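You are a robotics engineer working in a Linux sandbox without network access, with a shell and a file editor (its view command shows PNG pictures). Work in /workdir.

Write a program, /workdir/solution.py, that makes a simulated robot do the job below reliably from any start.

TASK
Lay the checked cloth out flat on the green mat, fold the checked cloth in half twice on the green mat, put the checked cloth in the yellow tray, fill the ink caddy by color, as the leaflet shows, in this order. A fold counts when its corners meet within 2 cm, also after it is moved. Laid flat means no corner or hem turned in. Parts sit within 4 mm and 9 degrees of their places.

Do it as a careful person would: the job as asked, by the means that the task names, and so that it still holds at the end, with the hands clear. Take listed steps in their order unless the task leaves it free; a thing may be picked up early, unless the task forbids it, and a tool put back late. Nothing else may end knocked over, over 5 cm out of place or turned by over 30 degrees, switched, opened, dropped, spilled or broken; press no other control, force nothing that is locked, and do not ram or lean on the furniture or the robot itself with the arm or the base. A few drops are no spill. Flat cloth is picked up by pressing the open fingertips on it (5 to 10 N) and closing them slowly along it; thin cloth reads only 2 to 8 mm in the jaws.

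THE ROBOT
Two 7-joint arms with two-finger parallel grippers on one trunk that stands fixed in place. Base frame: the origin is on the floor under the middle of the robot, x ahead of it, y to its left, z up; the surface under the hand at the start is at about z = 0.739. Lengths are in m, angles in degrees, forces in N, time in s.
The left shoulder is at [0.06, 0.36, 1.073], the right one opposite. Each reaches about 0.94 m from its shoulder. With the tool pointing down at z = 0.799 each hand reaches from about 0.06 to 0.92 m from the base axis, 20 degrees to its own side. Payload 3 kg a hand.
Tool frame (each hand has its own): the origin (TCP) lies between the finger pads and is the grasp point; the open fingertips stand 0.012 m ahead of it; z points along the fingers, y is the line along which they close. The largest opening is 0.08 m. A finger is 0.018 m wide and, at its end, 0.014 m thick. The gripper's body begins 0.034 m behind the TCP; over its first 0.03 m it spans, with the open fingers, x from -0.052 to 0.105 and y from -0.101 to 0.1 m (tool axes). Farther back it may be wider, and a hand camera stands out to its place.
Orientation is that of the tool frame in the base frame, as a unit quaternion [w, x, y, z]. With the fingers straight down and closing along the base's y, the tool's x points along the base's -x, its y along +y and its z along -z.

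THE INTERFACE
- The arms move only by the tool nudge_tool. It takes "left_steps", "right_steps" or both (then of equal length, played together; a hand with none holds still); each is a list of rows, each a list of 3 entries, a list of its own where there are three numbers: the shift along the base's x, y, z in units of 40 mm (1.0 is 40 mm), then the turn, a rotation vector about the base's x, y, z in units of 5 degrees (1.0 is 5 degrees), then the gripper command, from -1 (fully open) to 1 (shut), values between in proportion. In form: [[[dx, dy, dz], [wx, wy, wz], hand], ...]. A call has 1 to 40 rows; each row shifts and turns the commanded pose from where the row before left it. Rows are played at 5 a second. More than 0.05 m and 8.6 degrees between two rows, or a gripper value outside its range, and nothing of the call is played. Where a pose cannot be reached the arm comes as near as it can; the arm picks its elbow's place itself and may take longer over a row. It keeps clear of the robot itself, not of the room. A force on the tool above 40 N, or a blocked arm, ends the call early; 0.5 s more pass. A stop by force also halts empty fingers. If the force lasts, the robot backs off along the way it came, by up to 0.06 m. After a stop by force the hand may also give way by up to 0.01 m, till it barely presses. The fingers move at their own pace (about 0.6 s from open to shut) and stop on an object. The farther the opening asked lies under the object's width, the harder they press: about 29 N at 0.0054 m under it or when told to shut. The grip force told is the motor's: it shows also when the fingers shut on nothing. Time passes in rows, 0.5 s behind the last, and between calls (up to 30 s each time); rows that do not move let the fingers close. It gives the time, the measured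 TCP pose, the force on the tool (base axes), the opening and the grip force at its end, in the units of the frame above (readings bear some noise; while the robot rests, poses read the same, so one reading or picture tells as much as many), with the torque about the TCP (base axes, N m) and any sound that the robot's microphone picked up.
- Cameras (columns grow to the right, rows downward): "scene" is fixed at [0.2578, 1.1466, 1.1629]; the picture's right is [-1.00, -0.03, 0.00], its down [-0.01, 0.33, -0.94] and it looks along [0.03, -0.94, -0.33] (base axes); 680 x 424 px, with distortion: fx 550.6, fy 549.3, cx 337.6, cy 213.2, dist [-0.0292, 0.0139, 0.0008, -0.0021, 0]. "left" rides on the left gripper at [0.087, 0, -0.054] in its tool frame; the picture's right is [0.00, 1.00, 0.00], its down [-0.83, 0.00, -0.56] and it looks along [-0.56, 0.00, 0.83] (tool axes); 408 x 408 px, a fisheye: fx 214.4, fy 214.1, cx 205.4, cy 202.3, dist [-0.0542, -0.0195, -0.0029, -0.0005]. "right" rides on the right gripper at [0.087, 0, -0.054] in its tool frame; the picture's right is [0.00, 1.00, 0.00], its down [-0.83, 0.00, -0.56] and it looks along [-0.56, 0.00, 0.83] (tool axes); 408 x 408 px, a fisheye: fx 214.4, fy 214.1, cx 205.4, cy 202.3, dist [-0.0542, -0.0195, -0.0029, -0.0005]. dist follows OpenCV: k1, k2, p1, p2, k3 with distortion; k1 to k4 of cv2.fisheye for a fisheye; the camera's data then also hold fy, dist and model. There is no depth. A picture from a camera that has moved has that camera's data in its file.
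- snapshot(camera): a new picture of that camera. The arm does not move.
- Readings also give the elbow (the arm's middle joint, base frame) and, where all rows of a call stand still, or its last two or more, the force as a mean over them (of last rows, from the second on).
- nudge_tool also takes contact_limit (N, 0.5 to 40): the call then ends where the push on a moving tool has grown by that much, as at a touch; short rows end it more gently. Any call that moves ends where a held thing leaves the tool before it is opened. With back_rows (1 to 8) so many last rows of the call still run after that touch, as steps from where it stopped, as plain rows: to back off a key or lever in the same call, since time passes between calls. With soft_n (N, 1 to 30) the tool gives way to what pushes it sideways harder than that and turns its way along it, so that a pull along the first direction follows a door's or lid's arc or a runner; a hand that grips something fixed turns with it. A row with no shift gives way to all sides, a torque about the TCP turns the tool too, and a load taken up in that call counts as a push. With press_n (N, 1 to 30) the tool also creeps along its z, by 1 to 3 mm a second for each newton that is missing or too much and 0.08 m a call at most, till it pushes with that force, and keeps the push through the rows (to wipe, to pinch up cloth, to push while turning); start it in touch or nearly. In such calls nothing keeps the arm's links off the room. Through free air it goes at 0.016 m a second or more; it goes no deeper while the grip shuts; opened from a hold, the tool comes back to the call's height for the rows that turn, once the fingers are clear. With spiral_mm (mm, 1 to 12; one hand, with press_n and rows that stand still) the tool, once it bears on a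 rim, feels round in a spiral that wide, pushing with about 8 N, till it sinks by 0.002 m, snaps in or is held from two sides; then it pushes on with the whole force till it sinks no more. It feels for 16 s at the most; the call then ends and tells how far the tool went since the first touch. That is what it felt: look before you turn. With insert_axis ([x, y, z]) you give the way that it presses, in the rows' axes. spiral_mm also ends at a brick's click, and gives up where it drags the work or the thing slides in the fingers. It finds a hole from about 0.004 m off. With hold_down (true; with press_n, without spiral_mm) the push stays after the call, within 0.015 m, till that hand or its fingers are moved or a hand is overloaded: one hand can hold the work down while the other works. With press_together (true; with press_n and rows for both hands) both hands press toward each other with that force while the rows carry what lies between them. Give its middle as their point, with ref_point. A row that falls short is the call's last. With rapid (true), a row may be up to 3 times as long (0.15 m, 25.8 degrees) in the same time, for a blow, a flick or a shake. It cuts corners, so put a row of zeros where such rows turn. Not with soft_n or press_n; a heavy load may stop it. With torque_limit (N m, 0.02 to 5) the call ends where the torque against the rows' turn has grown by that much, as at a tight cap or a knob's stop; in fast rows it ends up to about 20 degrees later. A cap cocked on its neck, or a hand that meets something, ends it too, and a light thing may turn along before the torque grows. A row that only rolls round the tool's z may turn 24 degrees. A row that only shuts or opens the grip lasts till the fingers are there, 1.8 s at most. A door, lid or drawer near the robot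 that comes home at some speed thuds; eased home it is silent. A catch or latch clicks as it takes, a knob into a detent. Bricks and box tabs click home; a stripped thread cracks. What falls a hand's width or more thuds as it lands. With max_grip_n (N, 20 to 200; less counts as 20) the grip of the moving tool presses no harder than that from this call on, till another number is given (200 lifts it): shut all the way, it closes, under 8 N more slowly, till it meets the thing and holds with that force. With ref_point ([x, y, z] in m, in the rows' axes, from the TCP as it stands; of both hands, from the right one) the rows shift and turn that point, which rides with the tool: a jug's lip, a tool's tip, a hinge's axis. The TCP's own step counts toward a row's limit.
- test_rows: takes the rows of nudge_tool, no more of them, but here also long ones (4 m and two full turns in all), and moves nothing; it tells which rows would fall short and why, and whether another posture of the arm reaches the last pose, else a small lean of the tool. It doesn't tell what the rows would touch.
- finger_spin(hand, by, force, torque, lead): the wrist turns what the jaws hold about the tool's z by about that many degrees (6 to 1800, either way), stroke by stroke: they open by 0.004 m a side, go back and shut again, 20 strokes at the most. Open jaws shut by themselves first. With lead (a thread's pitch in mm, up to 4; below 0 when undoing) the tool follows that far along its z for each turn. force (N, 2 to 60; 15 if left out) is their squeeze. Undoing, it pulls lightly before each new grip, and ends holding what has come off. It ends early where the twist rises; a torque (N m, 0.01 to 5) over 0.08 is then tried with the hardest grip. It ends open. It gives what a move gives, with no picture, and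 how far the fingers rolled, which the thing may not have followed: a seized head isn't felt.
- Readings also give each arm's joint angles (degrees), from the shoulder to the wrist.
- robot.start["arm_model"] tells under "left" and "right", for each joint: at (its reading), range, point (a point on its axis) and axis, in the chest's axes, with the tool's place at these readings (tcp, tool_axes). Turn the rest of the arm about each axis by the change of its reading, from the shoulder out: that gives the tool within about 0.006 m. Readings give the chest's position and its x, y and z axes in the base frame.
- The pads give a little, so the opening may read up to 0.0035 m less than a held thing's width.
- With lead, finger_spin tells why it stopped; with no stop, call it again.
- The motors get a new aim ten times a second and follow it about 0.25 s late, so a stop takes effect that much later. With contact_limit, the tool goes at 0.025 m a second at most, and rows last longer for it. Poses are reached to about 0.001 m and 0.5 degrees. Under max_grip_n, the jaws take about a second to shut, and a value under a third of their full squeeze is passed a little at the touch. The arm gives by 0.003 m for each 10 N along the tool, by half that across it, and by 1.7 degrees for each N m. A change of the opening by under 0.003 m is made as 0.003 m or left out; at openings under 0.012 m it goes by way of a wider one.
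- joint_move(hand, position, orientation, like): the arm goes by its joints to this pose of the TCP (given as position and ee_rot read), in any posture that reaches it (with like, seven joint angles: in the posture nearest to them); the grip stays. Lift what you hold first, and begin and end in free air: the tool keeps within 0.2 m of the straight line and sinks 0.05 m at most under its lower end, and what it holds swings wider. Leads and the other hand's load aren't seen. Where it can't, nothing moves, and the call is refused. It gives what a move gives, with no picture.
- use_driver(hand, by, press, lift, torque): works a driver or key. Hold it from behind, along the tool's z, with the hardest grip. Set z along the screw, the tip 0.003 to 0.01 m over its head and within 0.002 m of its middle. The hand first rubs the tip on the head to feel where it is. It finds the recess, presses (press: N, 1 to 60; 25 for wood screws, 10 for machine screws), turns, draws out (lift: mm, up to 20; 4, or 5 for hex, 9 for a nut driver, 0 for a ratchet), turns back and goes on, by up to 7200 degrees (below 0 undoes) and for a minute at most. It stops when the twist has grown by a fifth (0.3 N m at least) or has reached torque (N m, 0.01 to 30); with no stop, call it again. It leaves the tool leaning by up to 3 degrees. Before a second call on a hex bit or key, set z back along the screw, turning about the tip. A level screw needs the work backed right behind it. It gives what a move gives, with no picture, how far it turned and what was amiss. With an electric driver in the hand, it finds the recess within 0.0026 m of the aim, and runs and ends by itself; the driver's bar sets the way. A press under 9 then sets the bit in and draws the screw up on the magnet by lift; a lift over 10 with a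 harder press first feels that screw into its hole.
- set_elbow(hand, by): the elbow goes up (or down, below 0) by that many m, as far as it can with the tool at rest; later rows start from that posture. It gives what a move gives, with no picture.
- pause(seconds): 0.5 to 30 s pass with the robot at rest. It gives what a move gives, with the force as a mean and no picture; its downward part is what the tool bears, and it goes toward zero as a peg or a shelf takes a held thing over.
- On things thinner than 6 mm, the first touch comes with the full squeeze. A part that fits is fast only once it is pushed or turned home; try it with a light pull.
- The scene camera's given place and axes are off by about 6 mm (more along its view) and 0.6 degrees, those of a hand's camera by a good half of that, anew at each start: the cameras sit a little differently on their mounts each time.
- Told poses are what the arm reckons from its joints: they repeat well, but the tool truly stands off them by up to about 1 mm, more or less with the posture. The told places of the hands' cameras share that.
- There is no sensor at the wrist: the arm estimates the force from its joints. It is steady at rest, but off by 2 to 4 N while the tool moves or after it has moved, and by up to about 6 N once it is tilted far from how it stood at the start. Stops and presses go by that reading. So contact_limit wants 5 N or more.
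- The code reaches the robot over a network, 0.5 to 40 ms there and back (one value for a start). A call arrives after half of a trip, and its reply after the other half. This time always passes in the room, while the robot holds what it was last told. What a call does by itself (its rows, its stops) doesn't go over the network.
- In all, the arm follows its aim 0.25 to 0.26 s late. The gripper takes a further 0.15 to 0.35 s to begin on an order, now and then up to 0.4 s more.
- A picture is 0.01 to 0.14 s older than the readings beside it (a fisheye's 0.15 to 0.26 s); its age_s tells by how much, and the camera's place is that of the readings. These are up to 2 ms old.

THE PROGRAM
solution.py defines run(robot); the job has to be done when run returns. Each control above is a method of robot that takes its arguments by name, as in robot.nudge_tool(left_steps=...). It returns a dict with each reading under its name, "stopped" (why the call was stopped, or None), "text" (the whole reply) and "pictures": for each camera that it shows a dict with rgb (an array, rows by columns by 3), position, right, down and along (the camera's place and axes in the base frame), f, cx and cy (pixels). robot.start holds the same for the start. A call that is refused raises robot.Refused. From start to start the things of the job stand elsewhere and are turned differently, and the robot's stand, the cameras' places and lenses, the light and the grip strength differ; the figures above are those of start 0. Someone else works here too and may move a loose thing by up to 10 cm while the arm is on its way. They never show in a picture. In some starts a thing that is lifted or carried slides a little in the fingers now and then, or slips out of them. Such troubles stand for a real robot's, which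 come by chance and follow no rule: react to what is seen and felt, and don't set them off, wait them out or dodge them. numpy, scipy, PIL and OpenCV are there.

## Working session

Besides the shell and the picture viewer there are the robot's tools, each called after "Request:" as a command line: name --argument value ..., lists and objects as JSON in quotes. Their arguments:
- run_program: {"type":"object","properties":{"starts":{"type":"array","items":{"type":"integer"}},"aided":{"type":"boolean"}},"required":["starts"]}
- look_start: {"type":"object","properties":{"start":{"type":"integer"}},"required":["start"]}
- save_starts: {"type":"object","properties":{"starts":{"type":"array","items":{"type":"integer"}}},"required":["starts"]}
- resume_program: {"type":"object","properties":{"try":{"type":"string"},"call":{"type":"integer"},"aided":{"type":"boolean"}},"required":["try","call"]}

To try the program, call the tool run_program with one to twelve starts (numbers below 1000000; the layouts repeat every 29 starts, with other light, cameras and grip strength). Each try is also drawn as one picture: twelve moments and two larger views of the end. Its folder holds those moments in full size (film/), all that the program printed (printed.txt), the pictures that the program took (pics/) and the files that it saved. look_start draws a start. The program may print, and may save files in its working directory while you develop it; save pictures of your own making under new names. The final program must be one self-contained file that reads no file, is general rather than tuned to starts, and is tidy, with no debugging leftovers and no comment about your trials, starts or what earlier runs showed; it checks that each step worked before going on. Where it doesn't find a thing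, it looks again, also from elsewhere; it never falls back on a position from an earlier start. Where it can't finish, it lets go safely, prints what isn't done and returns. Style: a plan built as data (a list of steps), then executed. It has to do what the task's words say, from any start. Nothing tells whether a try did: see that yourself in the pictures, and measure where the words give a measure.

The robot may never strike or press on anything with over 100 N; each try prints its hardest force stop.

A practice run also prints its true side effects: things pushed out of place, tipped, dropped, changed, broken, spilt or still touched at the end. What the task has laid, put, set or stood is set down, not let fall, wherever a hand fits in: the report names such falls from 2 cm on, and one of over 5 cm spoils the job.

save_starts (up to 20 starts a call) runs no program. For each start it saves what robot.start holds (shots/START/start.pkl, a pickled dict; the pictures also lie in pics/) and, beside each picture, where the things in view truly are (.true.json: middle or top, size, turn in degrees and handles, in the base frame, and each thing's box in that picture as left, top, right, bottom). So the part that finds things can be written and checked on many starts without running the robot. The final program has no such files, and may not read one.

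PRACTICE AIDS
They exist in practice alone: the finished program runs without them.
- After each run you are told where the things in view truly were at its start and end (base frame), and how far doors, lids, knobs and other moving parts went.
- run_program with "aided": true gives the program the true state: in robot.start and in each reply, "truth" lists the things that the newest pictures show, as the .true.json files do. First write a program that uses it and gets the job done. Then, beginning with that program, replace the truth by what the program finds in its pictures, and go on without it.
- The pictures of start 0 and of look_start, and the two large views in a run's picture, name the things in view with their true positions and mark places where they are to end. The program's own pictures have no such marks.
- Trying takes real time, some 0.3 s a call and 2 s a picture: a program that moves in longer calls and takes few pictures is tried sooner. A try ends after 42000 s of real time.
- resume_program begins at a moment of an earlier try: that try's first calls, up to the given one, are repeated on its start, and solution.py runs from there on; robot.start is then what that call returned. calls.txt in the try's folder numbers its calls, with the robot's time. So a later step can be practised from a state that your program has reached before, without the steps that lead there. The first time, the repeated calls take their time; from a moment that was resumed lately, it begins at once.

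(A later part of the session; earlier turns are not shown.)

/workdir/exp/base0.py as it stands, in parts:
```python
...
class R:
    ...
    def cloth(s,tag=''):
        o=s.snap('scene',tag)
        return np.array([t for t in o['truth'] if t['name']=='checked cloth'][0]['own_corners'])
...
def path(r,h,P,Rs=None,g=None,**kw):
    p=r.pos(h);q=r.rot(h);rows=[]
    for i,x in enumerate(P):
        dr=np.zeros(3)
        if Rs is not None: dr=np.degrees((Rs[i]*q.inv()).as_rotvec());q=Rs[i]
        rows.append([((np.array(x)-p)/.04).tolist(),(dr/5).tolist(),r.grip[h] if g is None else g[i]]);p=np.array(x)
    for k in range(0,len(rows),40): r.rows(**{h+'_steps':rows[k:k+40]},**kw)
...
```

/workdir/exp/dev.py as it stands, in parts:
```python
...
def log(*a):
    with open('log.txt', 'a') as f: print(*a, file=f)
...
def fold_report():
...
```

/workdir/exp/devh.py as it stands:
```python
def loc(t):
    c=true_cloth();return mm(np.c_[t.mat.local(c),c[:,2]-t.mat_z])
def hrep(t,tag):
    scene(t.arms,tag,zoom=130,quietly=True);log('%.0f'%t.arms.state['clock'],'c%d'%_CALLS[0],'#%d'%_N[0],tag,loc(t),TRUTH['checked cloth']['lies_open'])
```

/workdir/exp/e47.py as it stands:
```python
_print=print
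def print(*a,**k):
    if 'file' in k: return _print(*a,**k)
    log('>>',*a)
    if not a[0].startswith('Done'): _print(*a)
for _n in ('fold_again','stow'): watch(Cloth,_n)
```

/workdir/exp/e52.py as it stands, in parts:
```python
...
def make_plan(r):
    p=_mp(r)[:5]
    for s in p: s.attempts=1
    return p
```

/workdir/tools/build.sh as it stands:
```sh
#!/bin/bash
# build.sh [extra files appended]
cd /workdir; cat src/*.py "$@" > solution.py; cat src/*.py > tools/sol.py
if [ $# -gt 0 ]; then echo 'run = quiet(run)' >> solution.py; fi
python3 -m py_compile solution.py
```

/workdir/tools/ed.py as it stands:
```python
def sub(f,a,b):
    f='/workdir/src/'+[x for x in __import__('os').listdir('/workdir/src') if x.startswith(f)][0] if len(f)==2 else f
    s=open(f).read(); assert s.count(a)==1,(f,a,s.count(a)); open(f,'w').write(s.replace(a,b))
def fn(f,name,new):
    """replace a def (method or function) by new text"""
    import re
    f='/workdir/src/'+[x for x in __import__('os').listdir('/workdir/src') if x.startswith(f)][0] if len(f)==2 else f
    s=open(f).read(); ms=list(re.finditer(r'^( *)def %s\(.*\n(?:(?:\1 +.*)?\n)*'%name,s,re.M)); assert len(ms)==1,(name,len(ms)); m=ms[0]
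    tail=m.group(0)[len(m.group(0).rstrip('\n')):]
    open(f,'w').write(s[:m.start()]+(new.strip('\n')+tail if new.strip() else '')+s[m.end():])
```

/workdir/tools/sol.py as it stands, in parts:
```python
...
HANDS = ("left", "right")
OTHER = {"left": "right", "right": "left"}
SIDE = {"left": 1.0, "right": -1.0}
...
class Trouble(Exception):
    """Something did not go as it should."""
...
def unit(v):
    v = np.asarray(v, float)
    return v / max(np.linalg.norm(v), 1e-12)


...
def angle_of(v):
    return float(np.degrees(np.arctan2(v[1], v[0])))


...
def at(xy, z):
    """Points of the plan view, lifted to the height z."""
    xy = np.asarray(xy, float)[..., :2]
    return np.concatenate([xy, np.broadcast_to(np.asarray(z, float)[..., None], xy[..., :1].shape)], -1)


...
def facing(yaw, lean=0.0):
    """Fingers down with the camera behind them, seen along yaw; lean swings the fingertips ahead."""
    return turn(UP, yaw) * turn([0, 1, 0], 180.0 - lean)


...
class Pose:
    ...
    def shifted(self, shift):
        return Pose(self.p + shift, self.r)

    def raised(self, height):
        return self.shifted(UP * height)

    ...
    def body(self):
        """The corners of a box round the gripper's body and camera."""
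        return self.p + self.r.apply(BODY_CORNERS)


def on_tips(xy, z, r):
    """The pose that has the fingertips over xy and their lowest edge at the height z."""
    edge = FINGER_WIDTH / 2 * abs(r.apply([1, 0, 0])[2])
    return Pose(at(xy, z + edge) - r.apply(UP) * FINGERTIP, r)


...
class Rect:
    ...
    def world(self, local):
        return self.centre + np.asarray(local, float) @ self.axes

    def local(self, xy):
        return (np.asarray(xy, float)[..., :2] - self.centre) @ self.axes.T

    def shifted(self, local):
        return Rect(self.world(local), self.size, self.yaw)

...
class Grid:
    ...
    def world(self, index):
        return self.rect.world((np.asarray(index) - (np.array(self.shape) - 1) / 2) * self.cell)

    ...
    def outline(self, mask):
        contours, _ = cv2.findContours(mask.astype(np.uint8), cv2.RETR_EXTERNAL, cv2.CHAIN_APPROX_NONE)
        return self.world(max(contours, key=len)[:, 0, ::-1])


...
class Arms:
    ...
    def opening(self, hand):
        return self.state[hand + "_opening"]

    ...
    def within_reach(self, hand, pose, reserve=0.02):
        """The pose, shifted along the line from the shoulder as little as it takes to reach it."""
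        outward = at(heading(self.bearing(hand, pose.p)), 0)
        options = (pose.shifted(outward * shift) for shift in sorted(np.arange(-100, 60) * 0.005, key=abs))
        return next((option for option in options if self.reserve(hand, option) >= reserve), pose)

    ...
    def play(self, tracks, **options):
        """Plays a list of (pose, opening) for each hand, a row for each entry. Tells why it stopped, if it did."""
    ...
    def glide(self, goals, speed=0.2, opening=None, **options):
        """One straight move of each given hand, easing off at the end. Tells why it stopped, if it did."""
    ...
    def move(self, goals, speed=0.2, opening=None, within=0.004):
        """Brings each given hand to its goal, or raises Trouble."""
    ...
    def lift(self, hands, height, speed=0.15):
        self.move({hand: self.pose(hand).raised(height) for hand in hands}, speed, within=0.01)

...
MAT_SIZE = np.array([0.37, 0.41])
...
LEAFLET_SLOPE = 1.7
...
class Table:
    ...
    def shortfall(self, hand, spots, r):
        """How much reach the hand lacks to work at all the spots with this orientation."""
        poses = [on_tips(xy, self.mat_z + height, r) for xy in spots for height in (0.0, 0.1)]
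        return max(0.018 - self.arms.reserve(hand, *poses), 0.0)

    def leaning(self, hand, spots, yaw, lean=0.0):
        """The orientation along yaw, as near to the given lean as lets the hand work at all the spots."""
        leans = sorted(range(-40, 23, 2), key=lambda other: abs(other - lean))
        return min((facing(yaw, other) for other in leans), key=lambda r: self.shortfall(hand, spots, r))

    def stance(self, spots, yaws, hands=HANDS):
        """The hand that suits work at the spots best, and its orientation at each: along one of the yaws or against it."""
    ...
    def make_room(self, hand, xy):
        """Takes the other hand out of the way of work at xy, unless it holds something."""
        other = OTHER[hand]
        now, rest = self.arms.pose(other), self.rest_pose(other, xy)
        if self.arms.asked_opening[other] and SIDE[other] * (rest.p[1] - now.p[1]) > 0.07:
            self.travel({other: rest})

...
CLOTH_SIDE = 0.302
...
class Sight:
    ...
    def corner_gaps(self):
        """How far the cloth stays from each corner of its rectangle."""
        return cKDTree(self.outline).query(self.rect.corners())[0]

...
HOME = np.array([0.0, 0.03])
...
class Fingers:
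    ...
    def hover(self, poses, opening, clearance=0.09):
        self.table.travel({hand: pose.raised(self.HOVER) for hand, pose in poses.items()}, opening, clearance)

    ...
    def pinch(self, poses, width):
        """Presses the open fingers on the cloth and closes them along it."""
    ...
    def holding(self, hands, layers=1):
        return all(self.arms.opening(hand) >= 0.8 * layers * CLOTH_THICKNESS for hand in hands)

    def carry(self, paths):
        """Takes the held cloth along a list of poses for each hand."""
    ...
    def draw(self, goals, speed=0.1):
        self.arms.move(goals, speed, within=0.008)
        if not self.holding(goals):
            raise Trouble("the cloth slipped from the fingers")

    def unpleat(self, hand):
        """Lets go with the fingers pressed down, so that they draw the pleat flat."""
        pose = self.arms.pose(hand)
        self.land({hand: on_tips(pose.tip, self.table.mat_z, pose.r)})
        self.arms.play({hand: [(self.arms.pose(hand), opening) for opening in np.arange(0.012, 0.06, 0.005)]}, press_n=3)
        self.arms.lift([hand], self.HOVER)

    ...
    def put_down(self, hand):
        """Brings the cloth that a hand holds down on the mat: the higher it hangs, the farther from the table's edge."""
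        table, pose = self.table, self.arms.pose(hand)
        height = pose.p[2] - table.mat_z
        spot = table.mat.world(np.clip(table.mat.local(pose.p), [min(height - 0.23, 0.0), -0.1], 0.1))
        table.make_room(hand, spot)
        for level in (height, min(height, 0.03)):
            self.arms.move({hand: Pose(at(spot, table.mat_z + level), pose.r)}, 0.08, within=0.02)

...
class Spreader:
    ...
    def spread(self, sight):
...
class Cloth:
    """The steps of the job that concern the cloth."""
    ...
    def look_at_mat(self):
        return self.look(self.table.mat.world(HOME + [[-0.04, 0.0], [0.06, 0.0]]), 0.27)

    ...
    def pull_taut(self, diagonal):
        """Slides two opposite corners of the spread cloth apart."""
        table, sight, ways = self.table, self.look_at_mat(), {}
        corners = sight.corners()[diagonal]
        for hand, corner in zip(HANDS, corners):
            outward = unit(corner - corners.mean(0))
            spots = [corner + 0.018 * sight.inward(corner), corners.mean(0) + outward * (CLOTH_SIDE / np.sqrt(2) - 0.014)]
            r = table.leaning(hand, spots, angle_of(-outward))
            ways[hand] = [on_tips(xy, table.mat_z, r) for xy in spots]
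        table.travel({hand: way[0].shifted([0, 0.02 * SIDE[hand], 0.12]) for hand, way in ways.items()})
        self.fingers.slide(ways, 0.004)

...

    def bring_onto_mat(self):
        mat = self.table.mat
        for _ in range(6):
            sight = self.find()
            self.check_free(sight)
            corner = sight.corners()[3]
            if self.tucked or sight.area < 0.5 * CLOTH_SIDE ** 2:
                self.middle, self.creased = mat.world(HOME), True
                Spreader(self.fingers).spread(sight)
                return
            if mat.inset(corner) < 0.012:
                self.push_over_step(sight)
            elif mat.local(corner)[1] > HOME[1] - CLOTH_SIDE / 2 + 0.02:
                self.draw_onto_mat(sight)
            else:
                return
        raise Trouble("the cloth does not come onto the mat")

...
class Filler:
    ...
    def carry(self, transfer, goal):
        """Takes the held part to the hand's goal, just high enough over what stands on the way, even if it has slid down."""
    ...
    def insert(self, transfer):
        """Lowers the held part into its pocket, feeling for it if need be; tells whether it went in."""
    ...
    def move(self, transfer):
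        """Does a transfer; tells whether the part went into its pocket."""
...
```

Request:
run_program --starts '[4,15,20,49]' --aided true

```text
start 4: the program ran to its end; ended at 464 s after 242 calls; force stops 0; side effects: none; picture: runs/148_start4/film.png
truly, at the start (base frame, m): checked cloth middle [0.459, 0.283, 0.761], its own corners [[0.43, 0.4, 0.743], [0.415, 0.201, 0.745], [0.528, 0.315, 0.743], [0.445, 0.331, 0.752]], 25% lying open; green mat top [0.61, -0.038, 0.744], turned -83.0 degrees; yellow tray top [0.729, 0.317, 0.746], turned -102.0 degrees; pink ink cube middle [0.5, -0.355, 0.753], turned -6.0 degrees; pink dauber middle [0.592, -0.385, 0.768], turned -74.0 degrees; pink ink refill middle [0.61, -0.32, 0.772], turned -174.0 degrees; yellow ink cube middle [0.474, -0.425, 0.753], turned 15.0 degrees; yellow dauber middle [0.569, -0.329, 0.768], turned -80.0 degrees; yellow ink refill middle [0.499, -0.478, 0.772], turned 162.0 degrees; blue ink cube middle [0.558, -0.269, 0.753], turned 104.0 degrees; blue dauber middle [0.641, -0.384, 0.768], turned 95.0 degrees; blue ink refill middle [0.518, -0.402, 0.772], turned 6.0 degrees; oak ink caddy middle [0.744, -0.349, 0.753], turned -83.0 degrees; yellow tray middle [0.729, 0.317, 0.756], turned -102.0 degrees; folded blue baby t-shirt middle [0.537, 0.552, 0.771]; folded blue baby t-shirt middle [0.532, 0.546, 0.752]
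truly, at the end (base frame, m): checked cloth middle [0.507, -0.016, 0.753], its own corners [[0.59, -0.017, 0.789], [0.415, 0.148, 0.744], [0.558, -0.016, 0.745], [0.487, -0.211, 0.759]], 39% lying open; green mat top [0.61, -0.038, 0.744], turned -83.0 degrees; yellow tray top [0.729, 0.317, 0.746], turned -102.0 degrees; pink ink cube middle [0.5, -0.355, 0.753], turned -6.0 degrees; pink dauber middle [0.592, -0.385, 0.768], turned -74.0 degrees; pink ink refill middle [0.61, -0.32, 0.772], turned -174.0 degrees; yellow ink cube middle [0.474, -0.425, 0.753], turned 15.0 degrees; yellow dauber middle [0.569, -0.329, 0.768], turned -80.0 degrees; yellow ink refill middle [0.499, -0.478, 0.772], turned 162.0 degrees; blue ink cube middle [0.558, -0.269, 0.753], turned 104.0 degrees; blue dauber middle [0.641, -0.384, 0.768], turned 95.0 degrees; blue ink refill middle [0.518, -0.402, 0.772], turned 6.0 degrees; yellow tray middle [0.729, 0.317, 0.756], turned -102.0 degrees; folded blue baby t-shirt middle [0.537, 0.552, 0.771]; folded blue baby t-shirt middle [0.532, 0.546, 0.752]; ink caddy leaflet middle [0.929, -0.032, 0.875], turned -89.0 degrees
Trouble: the cloth does not open out
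CRASH AttributeError("'NoneType' object has no attribute 'size'") [('attempt', 2207), ('_w', 2305), ('stow', 1339), ('look_at_folded', 1143)]

start 15: the program ran to its end; ended at 469 s after 238 calls; force stops 0; side effects: none; picture: runs/148_start15/film.png
truly, at the start (base frame, m): checked cloth middle [0.547, 0.201, 0.765], its own corners [[0.527, 0.331, 0.75], [0.519, 0.13, 0.749], [0.642, 0.208, 0.747], [0.578, 0.262, 0.747]], 26% lying open; green mat top [0.688, -0.1, 0.749], turned -86.0 degrees; yellow tray top [0.824, 0.239, 0.751], turned -95.0 degrees; pink ink cube middle [0.557, -0.442, 0.757], turned 174.0 degrees; pink dauber middle [0.677, -0.5, 0.773], turned -111.0 degrees; pink ink refill middle [0.663, -0.362, 0.777], turned -86.0 degrees; yellow ink cube middle [0.575, -0.513, 0.757], turned -66.0 degrees; yellow dauber middle [0.609, -0.378, 0.773], turned -64.0 degrees; yellow ink refill middle [0.675, -0.407, 0.777], turned -60.0 degrees; blue ink cube middle [0.546, -0.364, 0.757], turned -92.0 degrees; blue dauber middle [0.627, -0.434, 0.773], turned -62.0 degrees; blue ink refill middle [0.638, -0.322, 0.777], turned -125.0 degrees; yellow tray middle [0.824, 0.239, 0.761], turned -95.0 degrees
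truly, at the end (base frame, m): checked cloth middle [0.589, -0.055, 0.756], its own corners [[0.538, 0.147, 0.755], [0.599, -0.073, 0.749], [0.548, -0.249, 0.755], [0.693, -0.043, 0.773]], 43% lying open; green mat top [0.688, -0.1, 0.749], turned -86.0 degrees; yellow tray top [0.824, 0.239, 0.751], turned -95.0 degrees; pink ink cube middle [0.557, -0.442, 0.757], turned 174.0 degrees; pink dauber middle [0.677, -0.5, 0.773], turned -111.0 degrees; pink ink refill middle [0.663, -0.362, 0.777], turned -86.0 degrees; yellow ink cube middle [0.575, -0.513, 0.757], turned -66.0 degrees; yellow dauber middle [0.609, -0.378, 0.773], turned -64.0 degrees; yellow ink refill middle [0.675, -0.407, 0.777], turned -60.0 degrees; blue ink cube middle [0.546, -0.364, 0.757], turned -92.0 degrees; blue dauber middle [0.627, -0.434, 0.773], turned -62.0 degrees; blue ink refill middle [0.638, -0.322, 0.777], turned -125.0 degrees; yellow tray middle [0.824, 0.239, 0.761], turned -95.0 degrees; folded blue baby t-shirt middle [0.645, 0.493, 0.775]; folded blue baby t-shirt middle [0.64, 0.486, 0.756]; ink caddy leaflet middle [1.036, -0.1, 0.879], turned -99.0 degrees
Trouble: the cloth does not open out
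CRASH AttributeError("'NoneType' object has no attribute 'size'") [('attempt', 2207), ('_w', 2305), ('stow', 1339), ('look_at_folded', 1143)]

start 20: the program ran to its end; ended at 464 s after 243 calls; force stops 0; side effects: ink cloth is still touched; picture: runs/148_start20/film.png
truly, at the start (base frame, m): checked cloth middle [0.365, -0.148, 0.772], its own corners [[0.359, -0.089, 0.749], [0.354, -0.134, 0.746], [0.391, -0.185, 0.747], [0.411, -0.096, 0.746]], 22% lying open; green mat top [0.472, -0.456, 0.747], turned -86.0 degrees; yellow tray top [0.594, -0.098, 0.749], turned -84.0 degrees; pink ink cube middle [0.314, -0.757, 0.756], turned 128.0 degrees; pink dauber middle [0.401, -0.723, 0.771], turned -113.0 degrees; pink ink refill middle [0.326, -0.813, 0.775], turned 95.0 degrees; yellow ink cube middle [0.376, -0.866, 0.756], turned -80.0 degrees; yellow dauber middle [0.467, -0.869, 0.771], turned 129.0 degrees; yellow ink refill middle [0.474, -0.804, 0.775], turned 166.0 degrees; blue ink cube middle [0.314, -0.697, 0.756], turned 89.0 degrees; blue dauber middle [0.461, -0.751, 0.771], turned -101.0 degrees; blue ink refill middle [0.33, -0.9, 0.775], turned 113.0 degrees; folded blue baby t-shirt middle [0.429, 0.137, 0.774]; folded blue baby t-shirt middle [0.424, 0.13, 0.755]; oak ink caddy middle [0.589, -0.774, 0.756], turned -86.0 degrees; ink caddy leaflet middle [0.809, -0.489, 0.878], turned -95.0 degrees
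truly, at the end (base frame, m): checked cloth middle [0.502, -0.428, 0.755], its own corners [[0.381, -0.38, 0.748], [0.496, -0.55, 0.75], [0.586, -0.535, 0.753], [0.547, -0.307, 0.765]], 41% lying open; green mat top [0.472, -0.456, 0.747], turned -86.0 degrees; yellow tray top [0.594, -0.098, 0.749], turned -84.0 degrees; pink ink cube middle [0.314, -0.757, 0.756], turned 128.0 degrees; pink dauber middle [0.401, -0.723, 0.771], turned -113.0 degrees; pink ink refill middle [0.326, -0.813, 0.775], turned 95.0 degrees; yellow ink cube middle [0.376, -0.866, 0.756], turned -80.0 degrees; yellow dauber middle [0.467, -0.869, 0.771], turned 129.0 degrees; yellow ink refill middle [0.474, -0.804, 0.775], turned 166.0 degrees; blue ink cube middle [0.314, -0.697, 0.756], turned 89.0 degrees; blue dauber middle [0.461, -0.751, 0.771], turned -101.0 degrees; blue ink refill middle [0.33, -0.9, 0.775], turned 113.0 degrees; yellow tray middle [0.594, -0.098, 0.759], turned -84.0 degrees; ink caddy leaflet middle [0.809, -0.489, 0.878], turned -95.0 degrees; folded blue baby t-shirt middle [0.424, 0.13, 0.755]; oak ink caddy middle [0.589, -0.774, 0.756], turned -86.0 degrees
Trouble: the cloth does not open out
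Trouble: a hand cannot reach its goal
Trouble: a hand cannot reach its goal
Trouble: a hand cannot reach its goal
Trouble: a hand cannot reach its goal
Trouble: a hand cannot reach its goal
CRASH IndexError('list index out of range') [('_w', 2288), ('run', 2229), ('execute', 2221)]

start 49: the program ran to its end; ended at 327 s after 172 calls; force stops 0; side effects: none; picture: runs/148_start49/film.png
truly, at the start (base frame, m): checked cloth middle [0.365, -0.148, 0.772], its own corners [[0.359, -0.089, 0.749], [0.354, -0.134, 0.746], [0.391, -0.185, 0.747], [0.411, -0.096, 0.746]], 22% lying open; green mat top [0.472, -0.456, 0.747], turned -86.0 degrees; yellow tray top [0.594, -0.097, 0.749], turned -84.0 degrees; pink ink cube middle [0.315, -0.757, 0.756], turned 128.0 degrees; pink dauber middle [0.401, -0.723, 0.771], turned -113.0 degrees; pink ink refill middle [0.326, -0.813, 0.775], turned 95.0 degrees; yellow ink cube middle [0.376, -0.866, 0.756], turned -80.0 degrees; yellow dauber middle [0.467, -0.869, 0.771], turned 129.0 degrees; yellow ink refill middle [0.474, -0.804, 0.775], turned 166.0 degrees; blue ink cube middle [0.314, -0.697, 0.756], turned 89.0 degrees; blue dauber middle [0.461, -0.751, 0.771], turned -101.0 degrees; blue ink refill middle [0.33, -0.9, 0.775], turned 113.0 degrees; yellow tray middle [0.594, -0.097, 0.759], turned -84.0 degrees; folded blue baby t-shirt middle [0.429, 0.137, 0.774]; folded blue baby t-shirt middle [0.424, 0.13, 0.755]
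truly, at the end (base frame, m): checked cloth middle [0.45, -0.413, 0.753], its own corners [[0.372, -0.277, 0.748], [0.311, -0.534, 0.754], [0.585, -0.546, 0.755], [0.58, -0.296, 0.75]], 72% lying open; green mat top [0.472, -0.456, 0.747], turned -86.0 degrees; yellow tray top [0.594, -0.097, 0.749], turned -84.0 degrees; pink ink cube middle [0.315, -0.757, 0.756], turned 128.0 degrees; pink dauber middle [0.401, -0.723, 0.771], turned -113.0 degrees; pink ink refill middle [0.326, -0.813, 0.775], turned 95.0 degrees; yellow ink cube middle [0.376, -0.866, 0.756], turned -80.0 degrees; yellow dauber middle [0.467, -0.869, 0.771], turned 129.0 degrees; yellow ink refill middle [0.474, -0.804, 0.775], turned 166.0 degrees; blue ink cube middle [0.314, -0.697, 0.756], turned 89.0 degrees; blue dauber middle [0.461, -0.751, 0.771], turned -101.0 degrees; blue ink refill middle [0.33, -0.9, 0.775], turned 113.0 degrees; yellow tray middle [0.594, -0.097, 0.759], turned -84.0 degrees; folded blue baby t-shirt middle [0.429, 0.137, 0.774]; folded blue baby t-shirt middle [0.424, 0.13, 0.755]; ink caddy leaflet middle [0.809, -0.489, 0.878], turned -95.0 degrees
Trouble: a hand cannot reach its goal
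CRASH AttributeError("'NoneType' object has no attribute 'size'") [('attempt', 2207), ('_w', 2305), ('stow', 1339), ('look_at_folded', 1143)]
```

```bash
cd /workdir && for d in runs/148*; do echo == $d; grep -E "stretch|spread|square_up|>>|!!|pat |fold_again|stow" $d/log.txt | sed -E 's/^[0-9]+ (c[0-9]+) #[0-9]+ stretch (.*) \[\[.*\]\]/\1 \2/' | cut -c1-140 | awk '/^c[0-9]/{printf "%s | ",$0; next} {print}'; done
```

```text
== runs/148_start15
>> Done: find the mat and the table's edge
c63 l3.5 r2.7 span 312 0.35 | c87 l2.4 r2.7 span 212 0.36 | c110 l2.4 r2.6 span 216 0.38 | c133 l2.4 r2.6 span 314 0.38 | c156 l2.4 r2.9 span 214 0.41 | c180 l2.5 r2.2 span 199 0.67 | c202 l2.5 r2.9 span 312 0.39 | 444 c221 #54 spread l2.4 r2.9 [[-135,255,7],[-88,33,2],[-157,-134,23],[-8,69,29]] 0.39
>> Trouble: the cloth does not open out
469 c238 #59 stow sides [245, 228, 183, 252] top 30 0.43
>> CRASH AttributeError("'NoneType' object has no attribute 'size'") [('attempt', 2207), ('_w', 2305), ('stow', 1339), ('look_at_folded', 11
== runs/148_start20
>> Done: find the mat and the table's edge
c62 l3.6 r4.3 span 239 0.26 | c85 l3.6 r4.0 span 194 0.25 | c109 l3.3 r4.0 span 192 0.25 | c132 l3.3 r2.3 span 225 0.34 | c155 l4.3 r2.6 span 223 0.25 | c201 l3.0 r3.0 span 239 0.36 | 437 c219 #54 spread l3.0 r2.3 [[-76,67,2],[18,-95,4],[109,-86,7],[85,160,18]] 0.4
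>> Trouble: the cloth does not open out
   !! 444.5 put_down.move.glide left hand out of reach, approached as far as the arm can: row 2 (row 2: the arm is stretched; short by 0.004
   !! 445.2 put_down.move.glide left hand out of reach, approached as far as the arm can: row 1 (row 1: the arm is stretched; short by 0.006
   !! 445.9 put_down.move.glide left hand out of reach, approached as far as the arm can: row 1 (row 1: the arm is stretched; short by 0.006
>> Trouble: a hand cannot reach its goal
   !! 450.9 travel.move.glide right hand out of reach, approached as far as the arm can: row 1 (row 1: the arm would meet the other arm; sho
   !! 451.6 travel.move.glide right hand out of reach, approached as far as the arm can: row 1 (row 1: the arm would meet the other arm; sho
   !! 452.3 travel.move.glide right hand out of reach, approached as far as the arm can: row 1 (row 1: the arm would meet the other arm; sho
452 c233 #57 stow 3.0 sides [183, 205, 91, 231] top 39 0.41
>> Trouble: a hand cannot reach its goal
   !! 456.1 put_down.move.glide left hand out of reach, approached as far as the arm can: row 1 (row 1: the arm is stretched; short by 0.006
   !! 456.9 put_down.move.glide left hand out of reach, approached as far as the arm can: row 1 (row 1: joint 3 at its end (1 is at the shou
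   !! 457.8 put_down.move.glide left hand out of reach, approached as far as the arm can: row 1 (row 1: joint 3 at its end (1 is at the shou
>> Trouble: a hand cannot reach its goal
   !! 460.5 travel.move.glide right hand out of reach, approached as far as the arm can: row 10 (row 10: the arm would meet the other arm; s
   !! 461.2 travel.move.glide right hand out of reach, approached as far as the arm can: row 1 (row 1: the arm would meet the other arm; sho
   !! 461.9 travel.move.glide right hand out of reach, approached as far as the arm can: row 1 (row 1: the arm would meet the other arm; sho
>> Trouble: a hand cannot reach its goal
   !! 462.6 travel.move.glide right hand out of reach, approached as far as the arm can: row 1 (row 1: the arm would meet the other arm; sho
   !! 463.4 travel.move.glide right hand out of reach, approached as far as the arm can: row 1 (row 1: the arm would meet the other arm; sho
   !! 464.1 travel.move.glide right hand out of reach, approached as far as the arm can: row 1 (row 1: the arm would meet the other arm; sho
>> Trouble: a hand cannot reach its goal
>> CRASH IndexError('list index out of range') [('_w', 2288), ('run', 2229), ('execute', 2221)]
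== runs/148_start4
>> Done: find the mat and the table's edge
c63 l4.3 r2.6 span 279 0.45 | c86 l2.4 r2.6 span 214 0.62 | c109 l2.4 r2.2 span 294 0.28 | c133 l2.4 r2.2 span 223 0.35 | c157 l2.4 r1.9 span 146 0.36 | c182 l2.9 r1.9 span 189 0.38 | c204 l2.9 r2.2 span 314 0.34 | 436 c224 #54 spread l2.9 r2.2 [[-22,34,46],[-171,208,1],[-51,32,3],[-159,-142,21]] 0.35
>> Trouble: the cloth does not open out
464 c242 #59 stow sides [221, 244, 217, 207] top 45 0.39
>> CRASH AttributeError("'NoneType' object has no attribute 'size'") [('attempt', 2207), ('_w', 2305), ('stow', 1339), ('look_at_folded', 11
== runs/148_start49
>> Done: find the mat and the table's edge
c63 l3.6 r4.5 span 226 0.36 | c87 l3.6 r2.7 span 183 0.59 | c110 l2.1 r2.7 span 310 0.56 | c132 l2.4 r2.7 span 244 0.66 | 288 c146 #38 spread  [[-89,186,1],[-167,-66,7],[106,-96,8],[117,154,3]] 0.72
   !! 309.4 travel.move.glide left hand out of reach, approached as far as the arm can: row 7 (row 7: the arm is stretched; short by 0.014 m
   !! 310.2 travel.move.glide left hand out of reach, approached as far as the arm can: row 1 (row 1: the arm is stretched; short by 0.02 m 
   !! 311.0 travel.move.glide left hand out of reach, approached as far as the arm can: row 1 (row 1: the arm is stretched; short by 0.02 m 
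>> Trouble: a hand cannot reach its goal
327 c172 #47 stow 4.2 sides [208, 264, 274, 250] top 24 0.72
>> CRASH AttributeError("'NoneType' object has no attribute 'size'") [('attempt', 2207), ('_w', 2305), ('stow', 1339), ('look_at_folded', 11
```

```bash
cd /workdir && cat > src/63_heap.py <<'EOF'


class Spreader:
    """Opens out a crumpled cloth: each round takes it by the two tips that hung lowest, shakes it and lays it on the mat."""

    def __init__(self, fingers):
        self.fingers, self.table, self.arms = fingers, fingers.table, fingers.arms
        self.lane = self.table.mat.shifted([-0.03, 0.04])

    def is_clear(self, hand, pose):
        """Whether the gripper keeps off the leaflet, the things to the right of the mat and a hand that holds the cloth."""
        table, other = self.table, self.arms.pose(OTHER[hand])
        (x, y), z = table.mat.local(pose.body).T, pose.body[:, 2] - table.z
        across = unit(pose.p - other.p)
        beside = (pose.body @ across).min() > (other.body @ across).max() + 0.03 and SIDE[hand] * across[1] > 0.4
        return ((x - z / LEAFLET_SLOPE).max() < MAT_SIZE[0] / 2 and not np.any((y < -0.21) & (z < 0.07))
                and (beside or self.arms.asked_opening[OTHER[hand]]))

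    def grips(self, hand, sight, towards, depth):
        """The poses in which the hand can pinch the cloth that deep inside its outline, the farthest in a direction first."""
        table = self.table
        for tip in sight.outline[np.argsort(-sight.outline @ towards)[::5]]:
            inward = sight.inward(tip)
            spot = tip + depth * inward
            for swing in (0, 20, -20, 40, -40, 60, -60, 180):
                r = table.leaning(hand, [spot], angle_of(inward) + swing)
                pose = on_tips(spot, table.mat_z, r)
                if table.mat.local(tip)[0] > table.edge and not table.shortfall(hand, [spot], r) and self.is_clear(hand, pose):
                    yield pose

    def take_tip(self, hand, sight, towards):
        """Pinches the cloth as far as it can in a direction; tells whether the hand got hold of it."""
        for depth, width in ((0.032, 0.05), (0.045, 0.07)):
            pose = next(self.grips(hand, sight, towards, depth), None)
            if pose:
                self.table.make_room(hand, pose.p)
                self.fingers.hover({hand: pose}, width, 0.13)
                self.fingers.pinch({hand: pose}, width)
                if self.fingers.holding([hand]):
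                    return True
                self.arms.move({hand: pose.raised(0.1)}, opening=width)
        return False

    def holding_pose(self, hand, x, aside, height, yaw=90):
        """The hand that far to its own side of the lane, turned by yaw towards the other one."""
        r = facing(self.lane.yaw - yaw * SIDE[hand], 12)
        return self.arms.within_reach(hand, on_tips(self.lane.world([x, aside * SIDE[hand]]), self.table.mat_z + height, r), 0.005)

    def lay(self, hands, *places):
        """Lays the hanging cloth down trailing, on a way through the given holding poses."""
        way = np.vstack([np.linspace(last, place, 14)[1:] for last, place in zip(places, places[1:])])
        self.fingers.draw({hand: self.holding_pose(hand, *places[0]) for hand in hands}, 0.15)
        self.fingers.carry({hand: [self.holding_pose(hand, *place) for place in way] for hand in hands})
        for hand in hands:
            self.fingers.unpleat(hand)

    def trail(self, hand):
        """Lets the cloth hang from one hand and lays it lengthwise across the mat."""
        self.arms.lift([hand], 0.2)
        self.table.make_room(hand, self.lane.world([0.0, -0.21 * SIDE[hand]]))
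        self.lay([hand], (0.0, -0.21, 0.42), (0.0, 0.1, 0.08), (0.0, 0.14, 0.03))

    def shake_out(self, sense):
        """Draws the cloth taut between the hands, shakes it and lays it down, going away (sense 1) or coming near (-1)."""
        def half_span():
            return np.linalg.norm(arms.pose("left").tip - arms.pose("right").tip) / 2

        arms = self.arms
        arms.lift(HANDS, 0.1)
        self.fingers.draw({hand: self.holding_pose(hand, 0.0, max(half_span() - 0.02, 0.07), 0.32) for hand in HANDS}, 0.15)
        arms.glide({hand: self.holding_pose(hand, 0.0, 0.7 * CLOTH_SIDE, 0.32) for hand in HANDS}, 0.025, contact_limit=6)
        aside = half_span() - 0.004
        arms.play({hand: [(self.holding_pose(hand, x, aside - 0.008, 0.32), 0.0) for x in (0.0, *(0.07, 0.07, -0.07, -0.07) * 3, 0.0)]
                   for hand in HANDS}, rapid=True)
        near = max(0.31 - self.lane.centre[0], -0.21)
        way = {1: ((near, 0.3), (near, 0.17), (0.0, 0.05), (0.11, 0.015)), -1: ((0.14, 0.27), (-0.07, 0.05), (-0.11, 0.015))}
        yaw = 90 + sense * (45 if aside > 0.098 else 0)
        self.lay(HANDS, *[(x, min(aside, 0.14 + height), height, yaw) for x, height in way[sense]])

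    def turn_round(self, sight, sense):
        """One round, with the tips on the far side (sense 1) or on the near side (-1)."""
        directions = {"left": [sense, 0.5], "right": [0.5 * sense, -1.0]}
        hands = [hand for hand in HANDS if self.take_tip(hand, sight, directions[hand] @ self.lane.axes)]
        if len(hands) == 2:
            self.shake_out(sense)
        elif hands:
            self.trail(*hands)
EOF
python3 - <<'EOF'
import sys; sys.path.insert(0,'tools')
from ed import *
sub('66','''                self.middle, self.creased = mat.world(HOME), True
                Spreader(self.fingers).spread(sight)
                return
''','''                return self.open_out(sight)
''')
sub('66','''    def bring_onto_mat(self):''','''    def open_out(self, sight):
        self.middle, self.creased, self.tucked = self.table.mat.world(HOME), True, True
        for sense in (-1, 1) * 4:
            Spreader(self.fingers).turn_round(sight, sense)
            sight = self.look_at_mat()
            if sight.area > 0.78 * CLOTH_SIDE ** 2 and sight.corner_gaps().max() < 0.03:
                return
        raise Trouble("the cloth does not open out")

    def bring_onto_mat(self):''')
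sub('66','''            r = table.leaning(hand, spots, angle_of(-outward))
''','''            _, (r, _) = table.stance(spots, [angle_of(outward) + swing for swing in (0, 40, -40)], [hand])
''')
sub('60','{hand: Pose(at(spot, table.mat_z + level), pose.r)}, 0.08','{hand: self.arms.within_reach(hand, Pose(at(spot, table.mat_z + level), pose.r))}, 0.08')
EOF
cat > exp/e61.py <<'EOF'
_mp=make_plan
def make_plan(r):
    p=_mp(r);p=p[:2]+p[-1:]
    for s in p: s.attempts=1
    return p
EOF
sed -i 's/p=_mp(r)\[:5\]/p=_mp(r);p=p[:5]+p[-1:]/' exp/e52.py
cat > exp/e71.py <<'EOF'
_lay=Spreader.lay
def _l(self,hands,*p):
    A=self.arms;s='ROUND '+' '.join('%s%.1f'%(h[0],1000*A.opening(h)) for h in hands)+' span %.0f'%(2000*p[0][1])
    _lay(self,hands,*p);hrep(self.table,s)
Spreader.lay=_l
_su=Cloth.square_up
def _s(self,*a): _su(self,*a);hrep(self.table,'square_up');log('   SQ',fold_report())
Cloth.square_up=_s
EOF
cat > tools/hp.sh <<'EOF'
#!/bin/bash
cd /workdir; for d in runs/$1*; do echo; echo == $d; grep -E "ROUND|SQ|>> [TNC]|!!|pat |fold_again|stow" $d/log.txt | sed -E 's/^[0-9]+ (c[0-9]+) (#[0-9]+) ROUND (.*) \[\[.*\]\]/\1\2 \3/;s/span //' | cut -c1-130 | awk '/^c[0-9]/{printf "%s | ",$0; next} {print}'; done
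EOF
chmod +x tools/hp.sh; tools/build.sh exp/dev.py exp/devh.py exp/devc.py exp/e47.py exp/e71.py exp/e61.py
```

```text
(no output)
```

Request:
run_program --starts '[4,15,20,44]' --aided true

```text
start 4: the program ran to its end; ended at 763 s after 335 calls; force stops 0; side effects: none; picture: runs/149_start4/film.png
truly, at the start (base frame, m): checked cloth middle [0.459, 0.283, 0.761], its own corners [[0.43, 0.4, 0.743], [0.415, 0.201, 0.745], [0.528, 0.315, 0.743], [0.445, 0.331, 0.752]], 25% lying open; green mat top [0.61, -0.038, 0.744], turned -83.0 degrees; yellow tray top [0.729, 0.317, 0.746], turned -102.0 degrees; pink ink cube middle [0.5, -0.355, 0.753], turned -6.0 degrees; pink dauber middle [0.592, -0.385, 0.768], turned -74.0 degrees; pink ink refill middle [0.61, -0.32, 0.772], turned -174.0 degrees; yellow ink cube middle [0.474, -0.425, 0.753], turned 15.0 degrees; yellow dauber middle [0.569, -0.329, 0.768], turned -80.0 degrees; yellow ink refill middle [0.499, -0.478, 0.772], turned 162.0 degrees; blue ink cube middle [0.558, -0.269, 0.753], turned 104.0 degrees; blue dauber middle [0.641, -0.384, 0.768], turned 95.0 degrees; blue ink refill middle [0.518, -0.402, 0.772], turned 6.0 degrees; oak ink caddy middle [0.744, -0.349, 0.753], turned -83.0 degrees; yellow tray middle [0.729, 0.317, 0.756], turned -102.0 degrees; folded blue baby t-shirt middle [0.537, 0.552, 0.771]; folded blue baby t-shirt middle [0.532, 0.546, 0.752]
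truly, at the end (base frame, m): checked cloth middle [0.638, -0.048, 0.753], its own corners [[0.603, -0.236, 0.756], [0.742, -0.055, 0.745], [0.693, 0.132, 0.76], [0.484, -0.014, 0.77]], 66% lying open; green mat top [0.61, -0.038, 0.744], turned -83.0 degrees; yellow tray top [0.729, 0.317, 0.746], turned -102.0 degrees; pink ink cube middle [0.5, -0.355, 0.753], turned -6.0 degrees; pink dauber middle [0.592, -0.385, 0.768], turned -74.0 degrees; pink ink refill middle [0.61, -0.32, 0.772], turned -174.0 degrees; yellow ink cube middle [0.474, -0.425, 0.753], turned 15.0 degrees; yellow dauber middle [0.569, -0.329, 0.768], turned -80.0 degrees; yellow ink refill middle [0.499, -0.478, 0.772], turned 162.0 degrees; blue ink cube middle [0.558, -0.269, 0.753], turned 104.0 degrees; blue dauber middle [0.641, -0.384, 0.768], turned 95.0 degrees; blue ink refill middle [0.518, -0.402, 0.772], turned 6.0 degrees; folded blue baby t-shirt middle [0.537, 0.552, 0.771]; folded blue baby t-shirt middle [0.532, 0.546, 0.752]; yellow tray middle [0.729, 0.317, 0.756], turned -102.0 degrees
Trouble: the cloth does not open out
Not done: lay the cloth out flat on the mat

start 15: the program ran to its end; ended at 737 s after 369 calls; force stops 0; side effects: none; picture: runs/149_start15/film.png
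truly, at the start (base frame, m): checked cloth middle [0.547, 0.201, 0.765], its own corners [[0.527, 0.331, 0.75], [0.519, 0.13, 0.749], [0.642, 0.208, 0.747], [0.578, 0.262, 0.747]], 26% lying open; green mat top [0.688, -0.1, 0.749], turned -86.0 degrees; yellow tray top [0.824, 0.239, 0.751], turned -95.0 degrees; pink ink cube middle [0.557, -0.442, 0.757], turned 174.0 degrees; pink dauber middle [0.677, -0.5, 0.773], turned -111.0 degrees; pink ink refill middle [0.663, -0.362, 0.777], turned -86.0 degrees; yellow ink cube middle [0.575, -0.513, 0.757], turned -66.0 degrees; yellow dauber middle [0.609, -0.378, 0.773], turned -64.0 degrees; yellow ink refill middle [0.675, -0.407, 0.777], turned -60.0 degrees; blue ink cube middle [0.546, -0.364, 0.757], turned -92.0 degrees; blue dauber middle [0.627, -0.434, 0.773], turned -62.0 degrees; blue ink refill middle [0.638, -0.322, 0.777], turned -125.0 degrees; yellow tray middle [0.824, 0.239, 0.761], turned -95.0 degrees
truly, at the end (base frame, m): checked cloth middle [0.697, -0.065, 0.752], its own corners [[0.543, 0.082, 0.757], [0.548, -0.206, 0.752], [0.846, -0.206, 0.757], [0.832, 0.085, 0.755]], 95% lying open; green mat top [0.688, -0.1, 0.749], turned -86.0 degrees; yellow tray top [0.824, 0.239, 0.751], turned -95.0 degrees; pink ink cube middle [0.557, -0.442, 0.757], turned 174.0 degrees; pink dauber middle [0.677, -0.5, 0.773], turned -111.0 degrees; pink ink refill middle [0.663, -0.362, 0.777], turned -86.0 degrees; yellow ink cube middle [0.575, -0.513, 0.757], turned -66.0 degrees; yellow dauber middle [0.609, -0.378, 0.773], turned -64.0 degrees; yellow ink refill middle [0.675, -0.407, 0.777], turned -60.0 degrees; blue ink cube middle [0.546, -0.364, 0.757], turned -92.0 degrees; blue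 dauber middle [0.627, -0.434, 0.773], turned -62.0 degrees; blue ink refill middle [0.638, -0.322, 0.777], turned -125.0 degrees; folded blue baby t-shirt middle [0.645, 0.493, 0.775]; folded blue baby t-shirt middle [0.64, 0.486, 0.756]

start 20: the program ran to its end; ended at 502 s after 246 calls; force stops 0; side effects: none; picture: runs/149_start20/film.png
truly, at the start (base frame, m): checked cloth middle [0.365, -0.148, 0.772], its own corners [[0.359, -0.089, 0.749], [0.354, -0.134, 0.746], [0.391, -0.185, 0.747], [0.411, -0.096, 0.746]], 22% lying open; green mat top [0.472, -0.456, 0.747], turned -86.0 degrees; yellow tray top [0.594, -0.098, 0.749], turned -84.0 degrees; pink ink cube middle [0.314, -0.757, 0.756], turned 128.0 degrees; pink dauber middle [0.401, -0.723, 0.771], turned -113.0 degrees; pink ink refill middle [0.326, -0.813, 0.775], turned 95.0 degrees; yellow ink cube middle [0.376, -0.866, 0.756], turned -80.0 degrees; yellow dauber middle [0.467, -0.869, 0.771], turned 129.0 degrees; yellow ink refill middle [0.474, -0.804, 0.775], turned 166.0 degrees; blue ink cube middle [0.314, -0.697, 0.756], turned 89.0 degrees; blue dauber middle [0.461, -0.751, 0.771], turned -101.0 degrees; blue ink refill middle [0.33, -0.9, 0.775], turned 113.0 degrees; folded blue baby t-shirt middle [0.429, 0.137, 0.774]; folded blue baby t-shirt middle [0.424, 0.13, 0.755]; oak ink caddy middle [0.589, -0.774, 0.756], turned -86.0 degrees; ink caddy leaflet middle [0.809, -0.489, 0.878], turned -95.0 degrees
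truly, at the end (base frame, m): checked cloth middle [0.426, -0.343, 0.758], its own corners [[0.471, -0.398, 0.748], [0.45, -0.331, 0.748], [0.409, -0.341, 0.748], [0.423, -0.475, 0.748]], 32% lying open; green mat top [0.472, -0.456, 0.747], turned -86.0 degrees; pink ink cube middle [0.314, -0.757, 0.756], turned 128.0 degrees; pink dauber middle [0.401, -0.723, 0.771], turned -113.0 degrees; pink ink refill middle [0.326, -0.813, 0.775], turned 95.0 degrees; yellow ink cube middle [0.376, -0.866, 0.756], turned -80.0 degrees; yellow dauber middle [0.467, -0.869, 0.771], turned 129.0 degrees; yellow ink refill middle [0.474, -0.804, 0.775], turned 166.0 degrees; blue ink cube middle [0.314, -0.697, 0.756], turned 89.0 degrees; blue dauber middle [0.461, -0.751, 0.771], turned -101.0 degrees; blue ink refill middle [0.33, -0.9, 0.775], turned 113.0 degrees; folded blue baby t-shirt middle [0.429, 0.137, 0.774]; folded blue baby t-shirt middle [0.424, 0.13, 0.755]; oak ink caddy middle [0.589, -0.774, 0.756], turned -86.0 degrees
Trouble: the cloth does not open out
Not done: lay the cloth out flat on the mat

start 44: the program ran to its end; ended at 670 s after 294 calls; force stops 0; side effects: none; picture: runs/149_start44/film.png
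truly, at the start (base frame, m): checked cloth middle [0.547, 0.201, 0.765], its own corners [[0.527, 0.331, 0.75], [0.519, 0.13, 0.749], [0.642, 0.207, 0.747], [0.578, 0.262, 0.747]], 26% lying open; green mat top [0.688, -0.1, 0.749], turned -86.0 degrees; yellow tray top [0.824, 0.239, 0.751], turned -95.0 degrees; pink ink cube middle [0.557, -0.442, 0.757], turned 174.0 degrees; pink dauber middle [0.677, -0.501, 0.773], turned -111.0 degrees; pink ink refill middle [0.663, -0.362, 0.777], turned -86.0 degrees; yellow ink cube middle [0.575, -0.513, 0.757], turned -66.0 degrees; yellow dauber middle [0.609, -0.378, 0.773], turned -64.0 degrees; yellow ink refill middle [0.675, -0.407, 0.777], turned -60.0 degrees; blue ink cube middle [0.546, -0.364, 0.757], turned -92.0 degrees; blue dauber middle [0.627, -0.434, 0.773], turned -62.0 degrees; blue ink refill middle [0.638, -0.322, 0.777], turned -125.0 degrees; yellow tray middle [0.824, 0.239, 0.761], turned -95.0 degrees; folded blue baby t-shirt middle [0.645, 0.493, 0.775]; folded blue baby t-shirt middle [0.64, 0.486, 0.756]; oak ink caddy middle [0.806, -0.418, 0.758], turned -86.0 degrees
truly, at the end (base frame, m): checked cloth middle [0.592, -0.115, 0.755], its own corners [[0.639, -0.188, 0.749], [0.562, -0.089, 0.749], [0.762, -0.062, 0.762], [0.509, 0.012, 0.749]], 41% lying open; green mat top [0.688, -0.1, 0.749], turned -86.0 degrees; yellow tray top [0.824, 0.239, 0.751], turned -95.0 degrees; pink ink cube middle [0.557, -0.442, 0.757], turned 174.0 degrees; pink dauber middle [0.677, -0.501, 0.773], turned -111.0 degrees; pink ink refill middle [0.663, -0.362, 0.777], turned -86.0 degrees; yellow ink cube middle [0.575, -0.513, 0.757], turned -66.0 degrees; yellow dauber middle [0.609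, -0.378, 0.773], turned -64.0 degrees; yellow ink refill middle [0.675, -0.407, 0.777], turned -60.0 degrees; blue ink cube middle [0.546, -0.364, 0.757], turned -92.0 degrees; blue dauber middle [0.627, -0.434, 0.773], turned -62.0 degrees; blue ink refill middle [0.638, -0.322, 0.777], turned -125.0 degrees; folded blue baby t-shirt middle [0.645, 0.493, 0.775]; folded blue baby t-shirt middle [0.64, 0.486, 0.756]
Trouble: a hand cannot reach its goal
Not done: lay the cloth out flat on the mat
```

```bash
cd /workdir && tools/hp.sh 149
```

```text
== runs/149_start15
c50#15 l3.1 -420 0.3 | c90#22 l3.0 r3.4 192 0.29 | c116#27 l4.8 -420 0.22 | c141#32 l4.2 -420 0.27 | c166#37 l3.7 -420 0.27 | c194#42 l3.6 -420 0.38 | c235#49 l2.6 r2.2 244 0.37 | c276#56 l2.4 r2.6 235 0.81 |    SQ sides [289, 288, 298, 291]

== runs/149_start20
c53#15 l5.6 -420 0.25 | c80#20 l4.6 -420 0.27 | c106#25 l3.3 -420 0.32 | c132#30 l5.0 -420 0.3 | c158#35 l3.3 -420 0.33 | c184#40 l4.6 -420 0.32 | c208#45 l2.6 -420 0.31 | c235#50 l4.3 -420 0.32 | >> Trouble: the cloth does not open out
>> Not done: lay the cloth out flat on the mat

== runs/149_start4
c50#15 l4.3 -420 0.39 | c92#22 l3.6 r2.4 229 0.4 | c118#27 l2.4 -420 0.43 | c158#34 l2.9 r2.4 312 0.54 | c184#39 l2.4 -420 0.41 | c229#46 l2.2 r2.4 259 0.65 | c281#54 l4.6 r2.9 241 0.59 | c323#61 l2.4 r2.4 234 0.66 | >> Trouble: the cloth does not open out
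>> Not done: lay the cloth out flat on the mat

== runs/149_start44
c50#15 l2.2 -420 0.27 | c89#22 l3.2 r4.1 305 0.33 | c115#27 l2.2 -420 0.41 | c155#34 l3.1 r2.4 248 0.61 | c181#39 l2.6 -420 0.38 | c223#46 l2.9 r2.4 316 0.55 | c265#53 l1.9 r3.1 209 0.41 |    !! 646.7 travel.move.glide right hand out of reach, approached as far as the arm can: row 8 (row 8: the arm would meet the othe
   !! 648.1 travel.move.glide right hand out of reach, approached as far as the arm can: row 1 (row 1: the arm would meet the othe
   !! 648.9 travel.move.glide right hand out of reach, approached as far as the arm can: row 1 (row 1: the arm would meet the othe
>> Trouble: a hand cannot reach its goal
>> Not done: lay the cloth out flat on the mat
```

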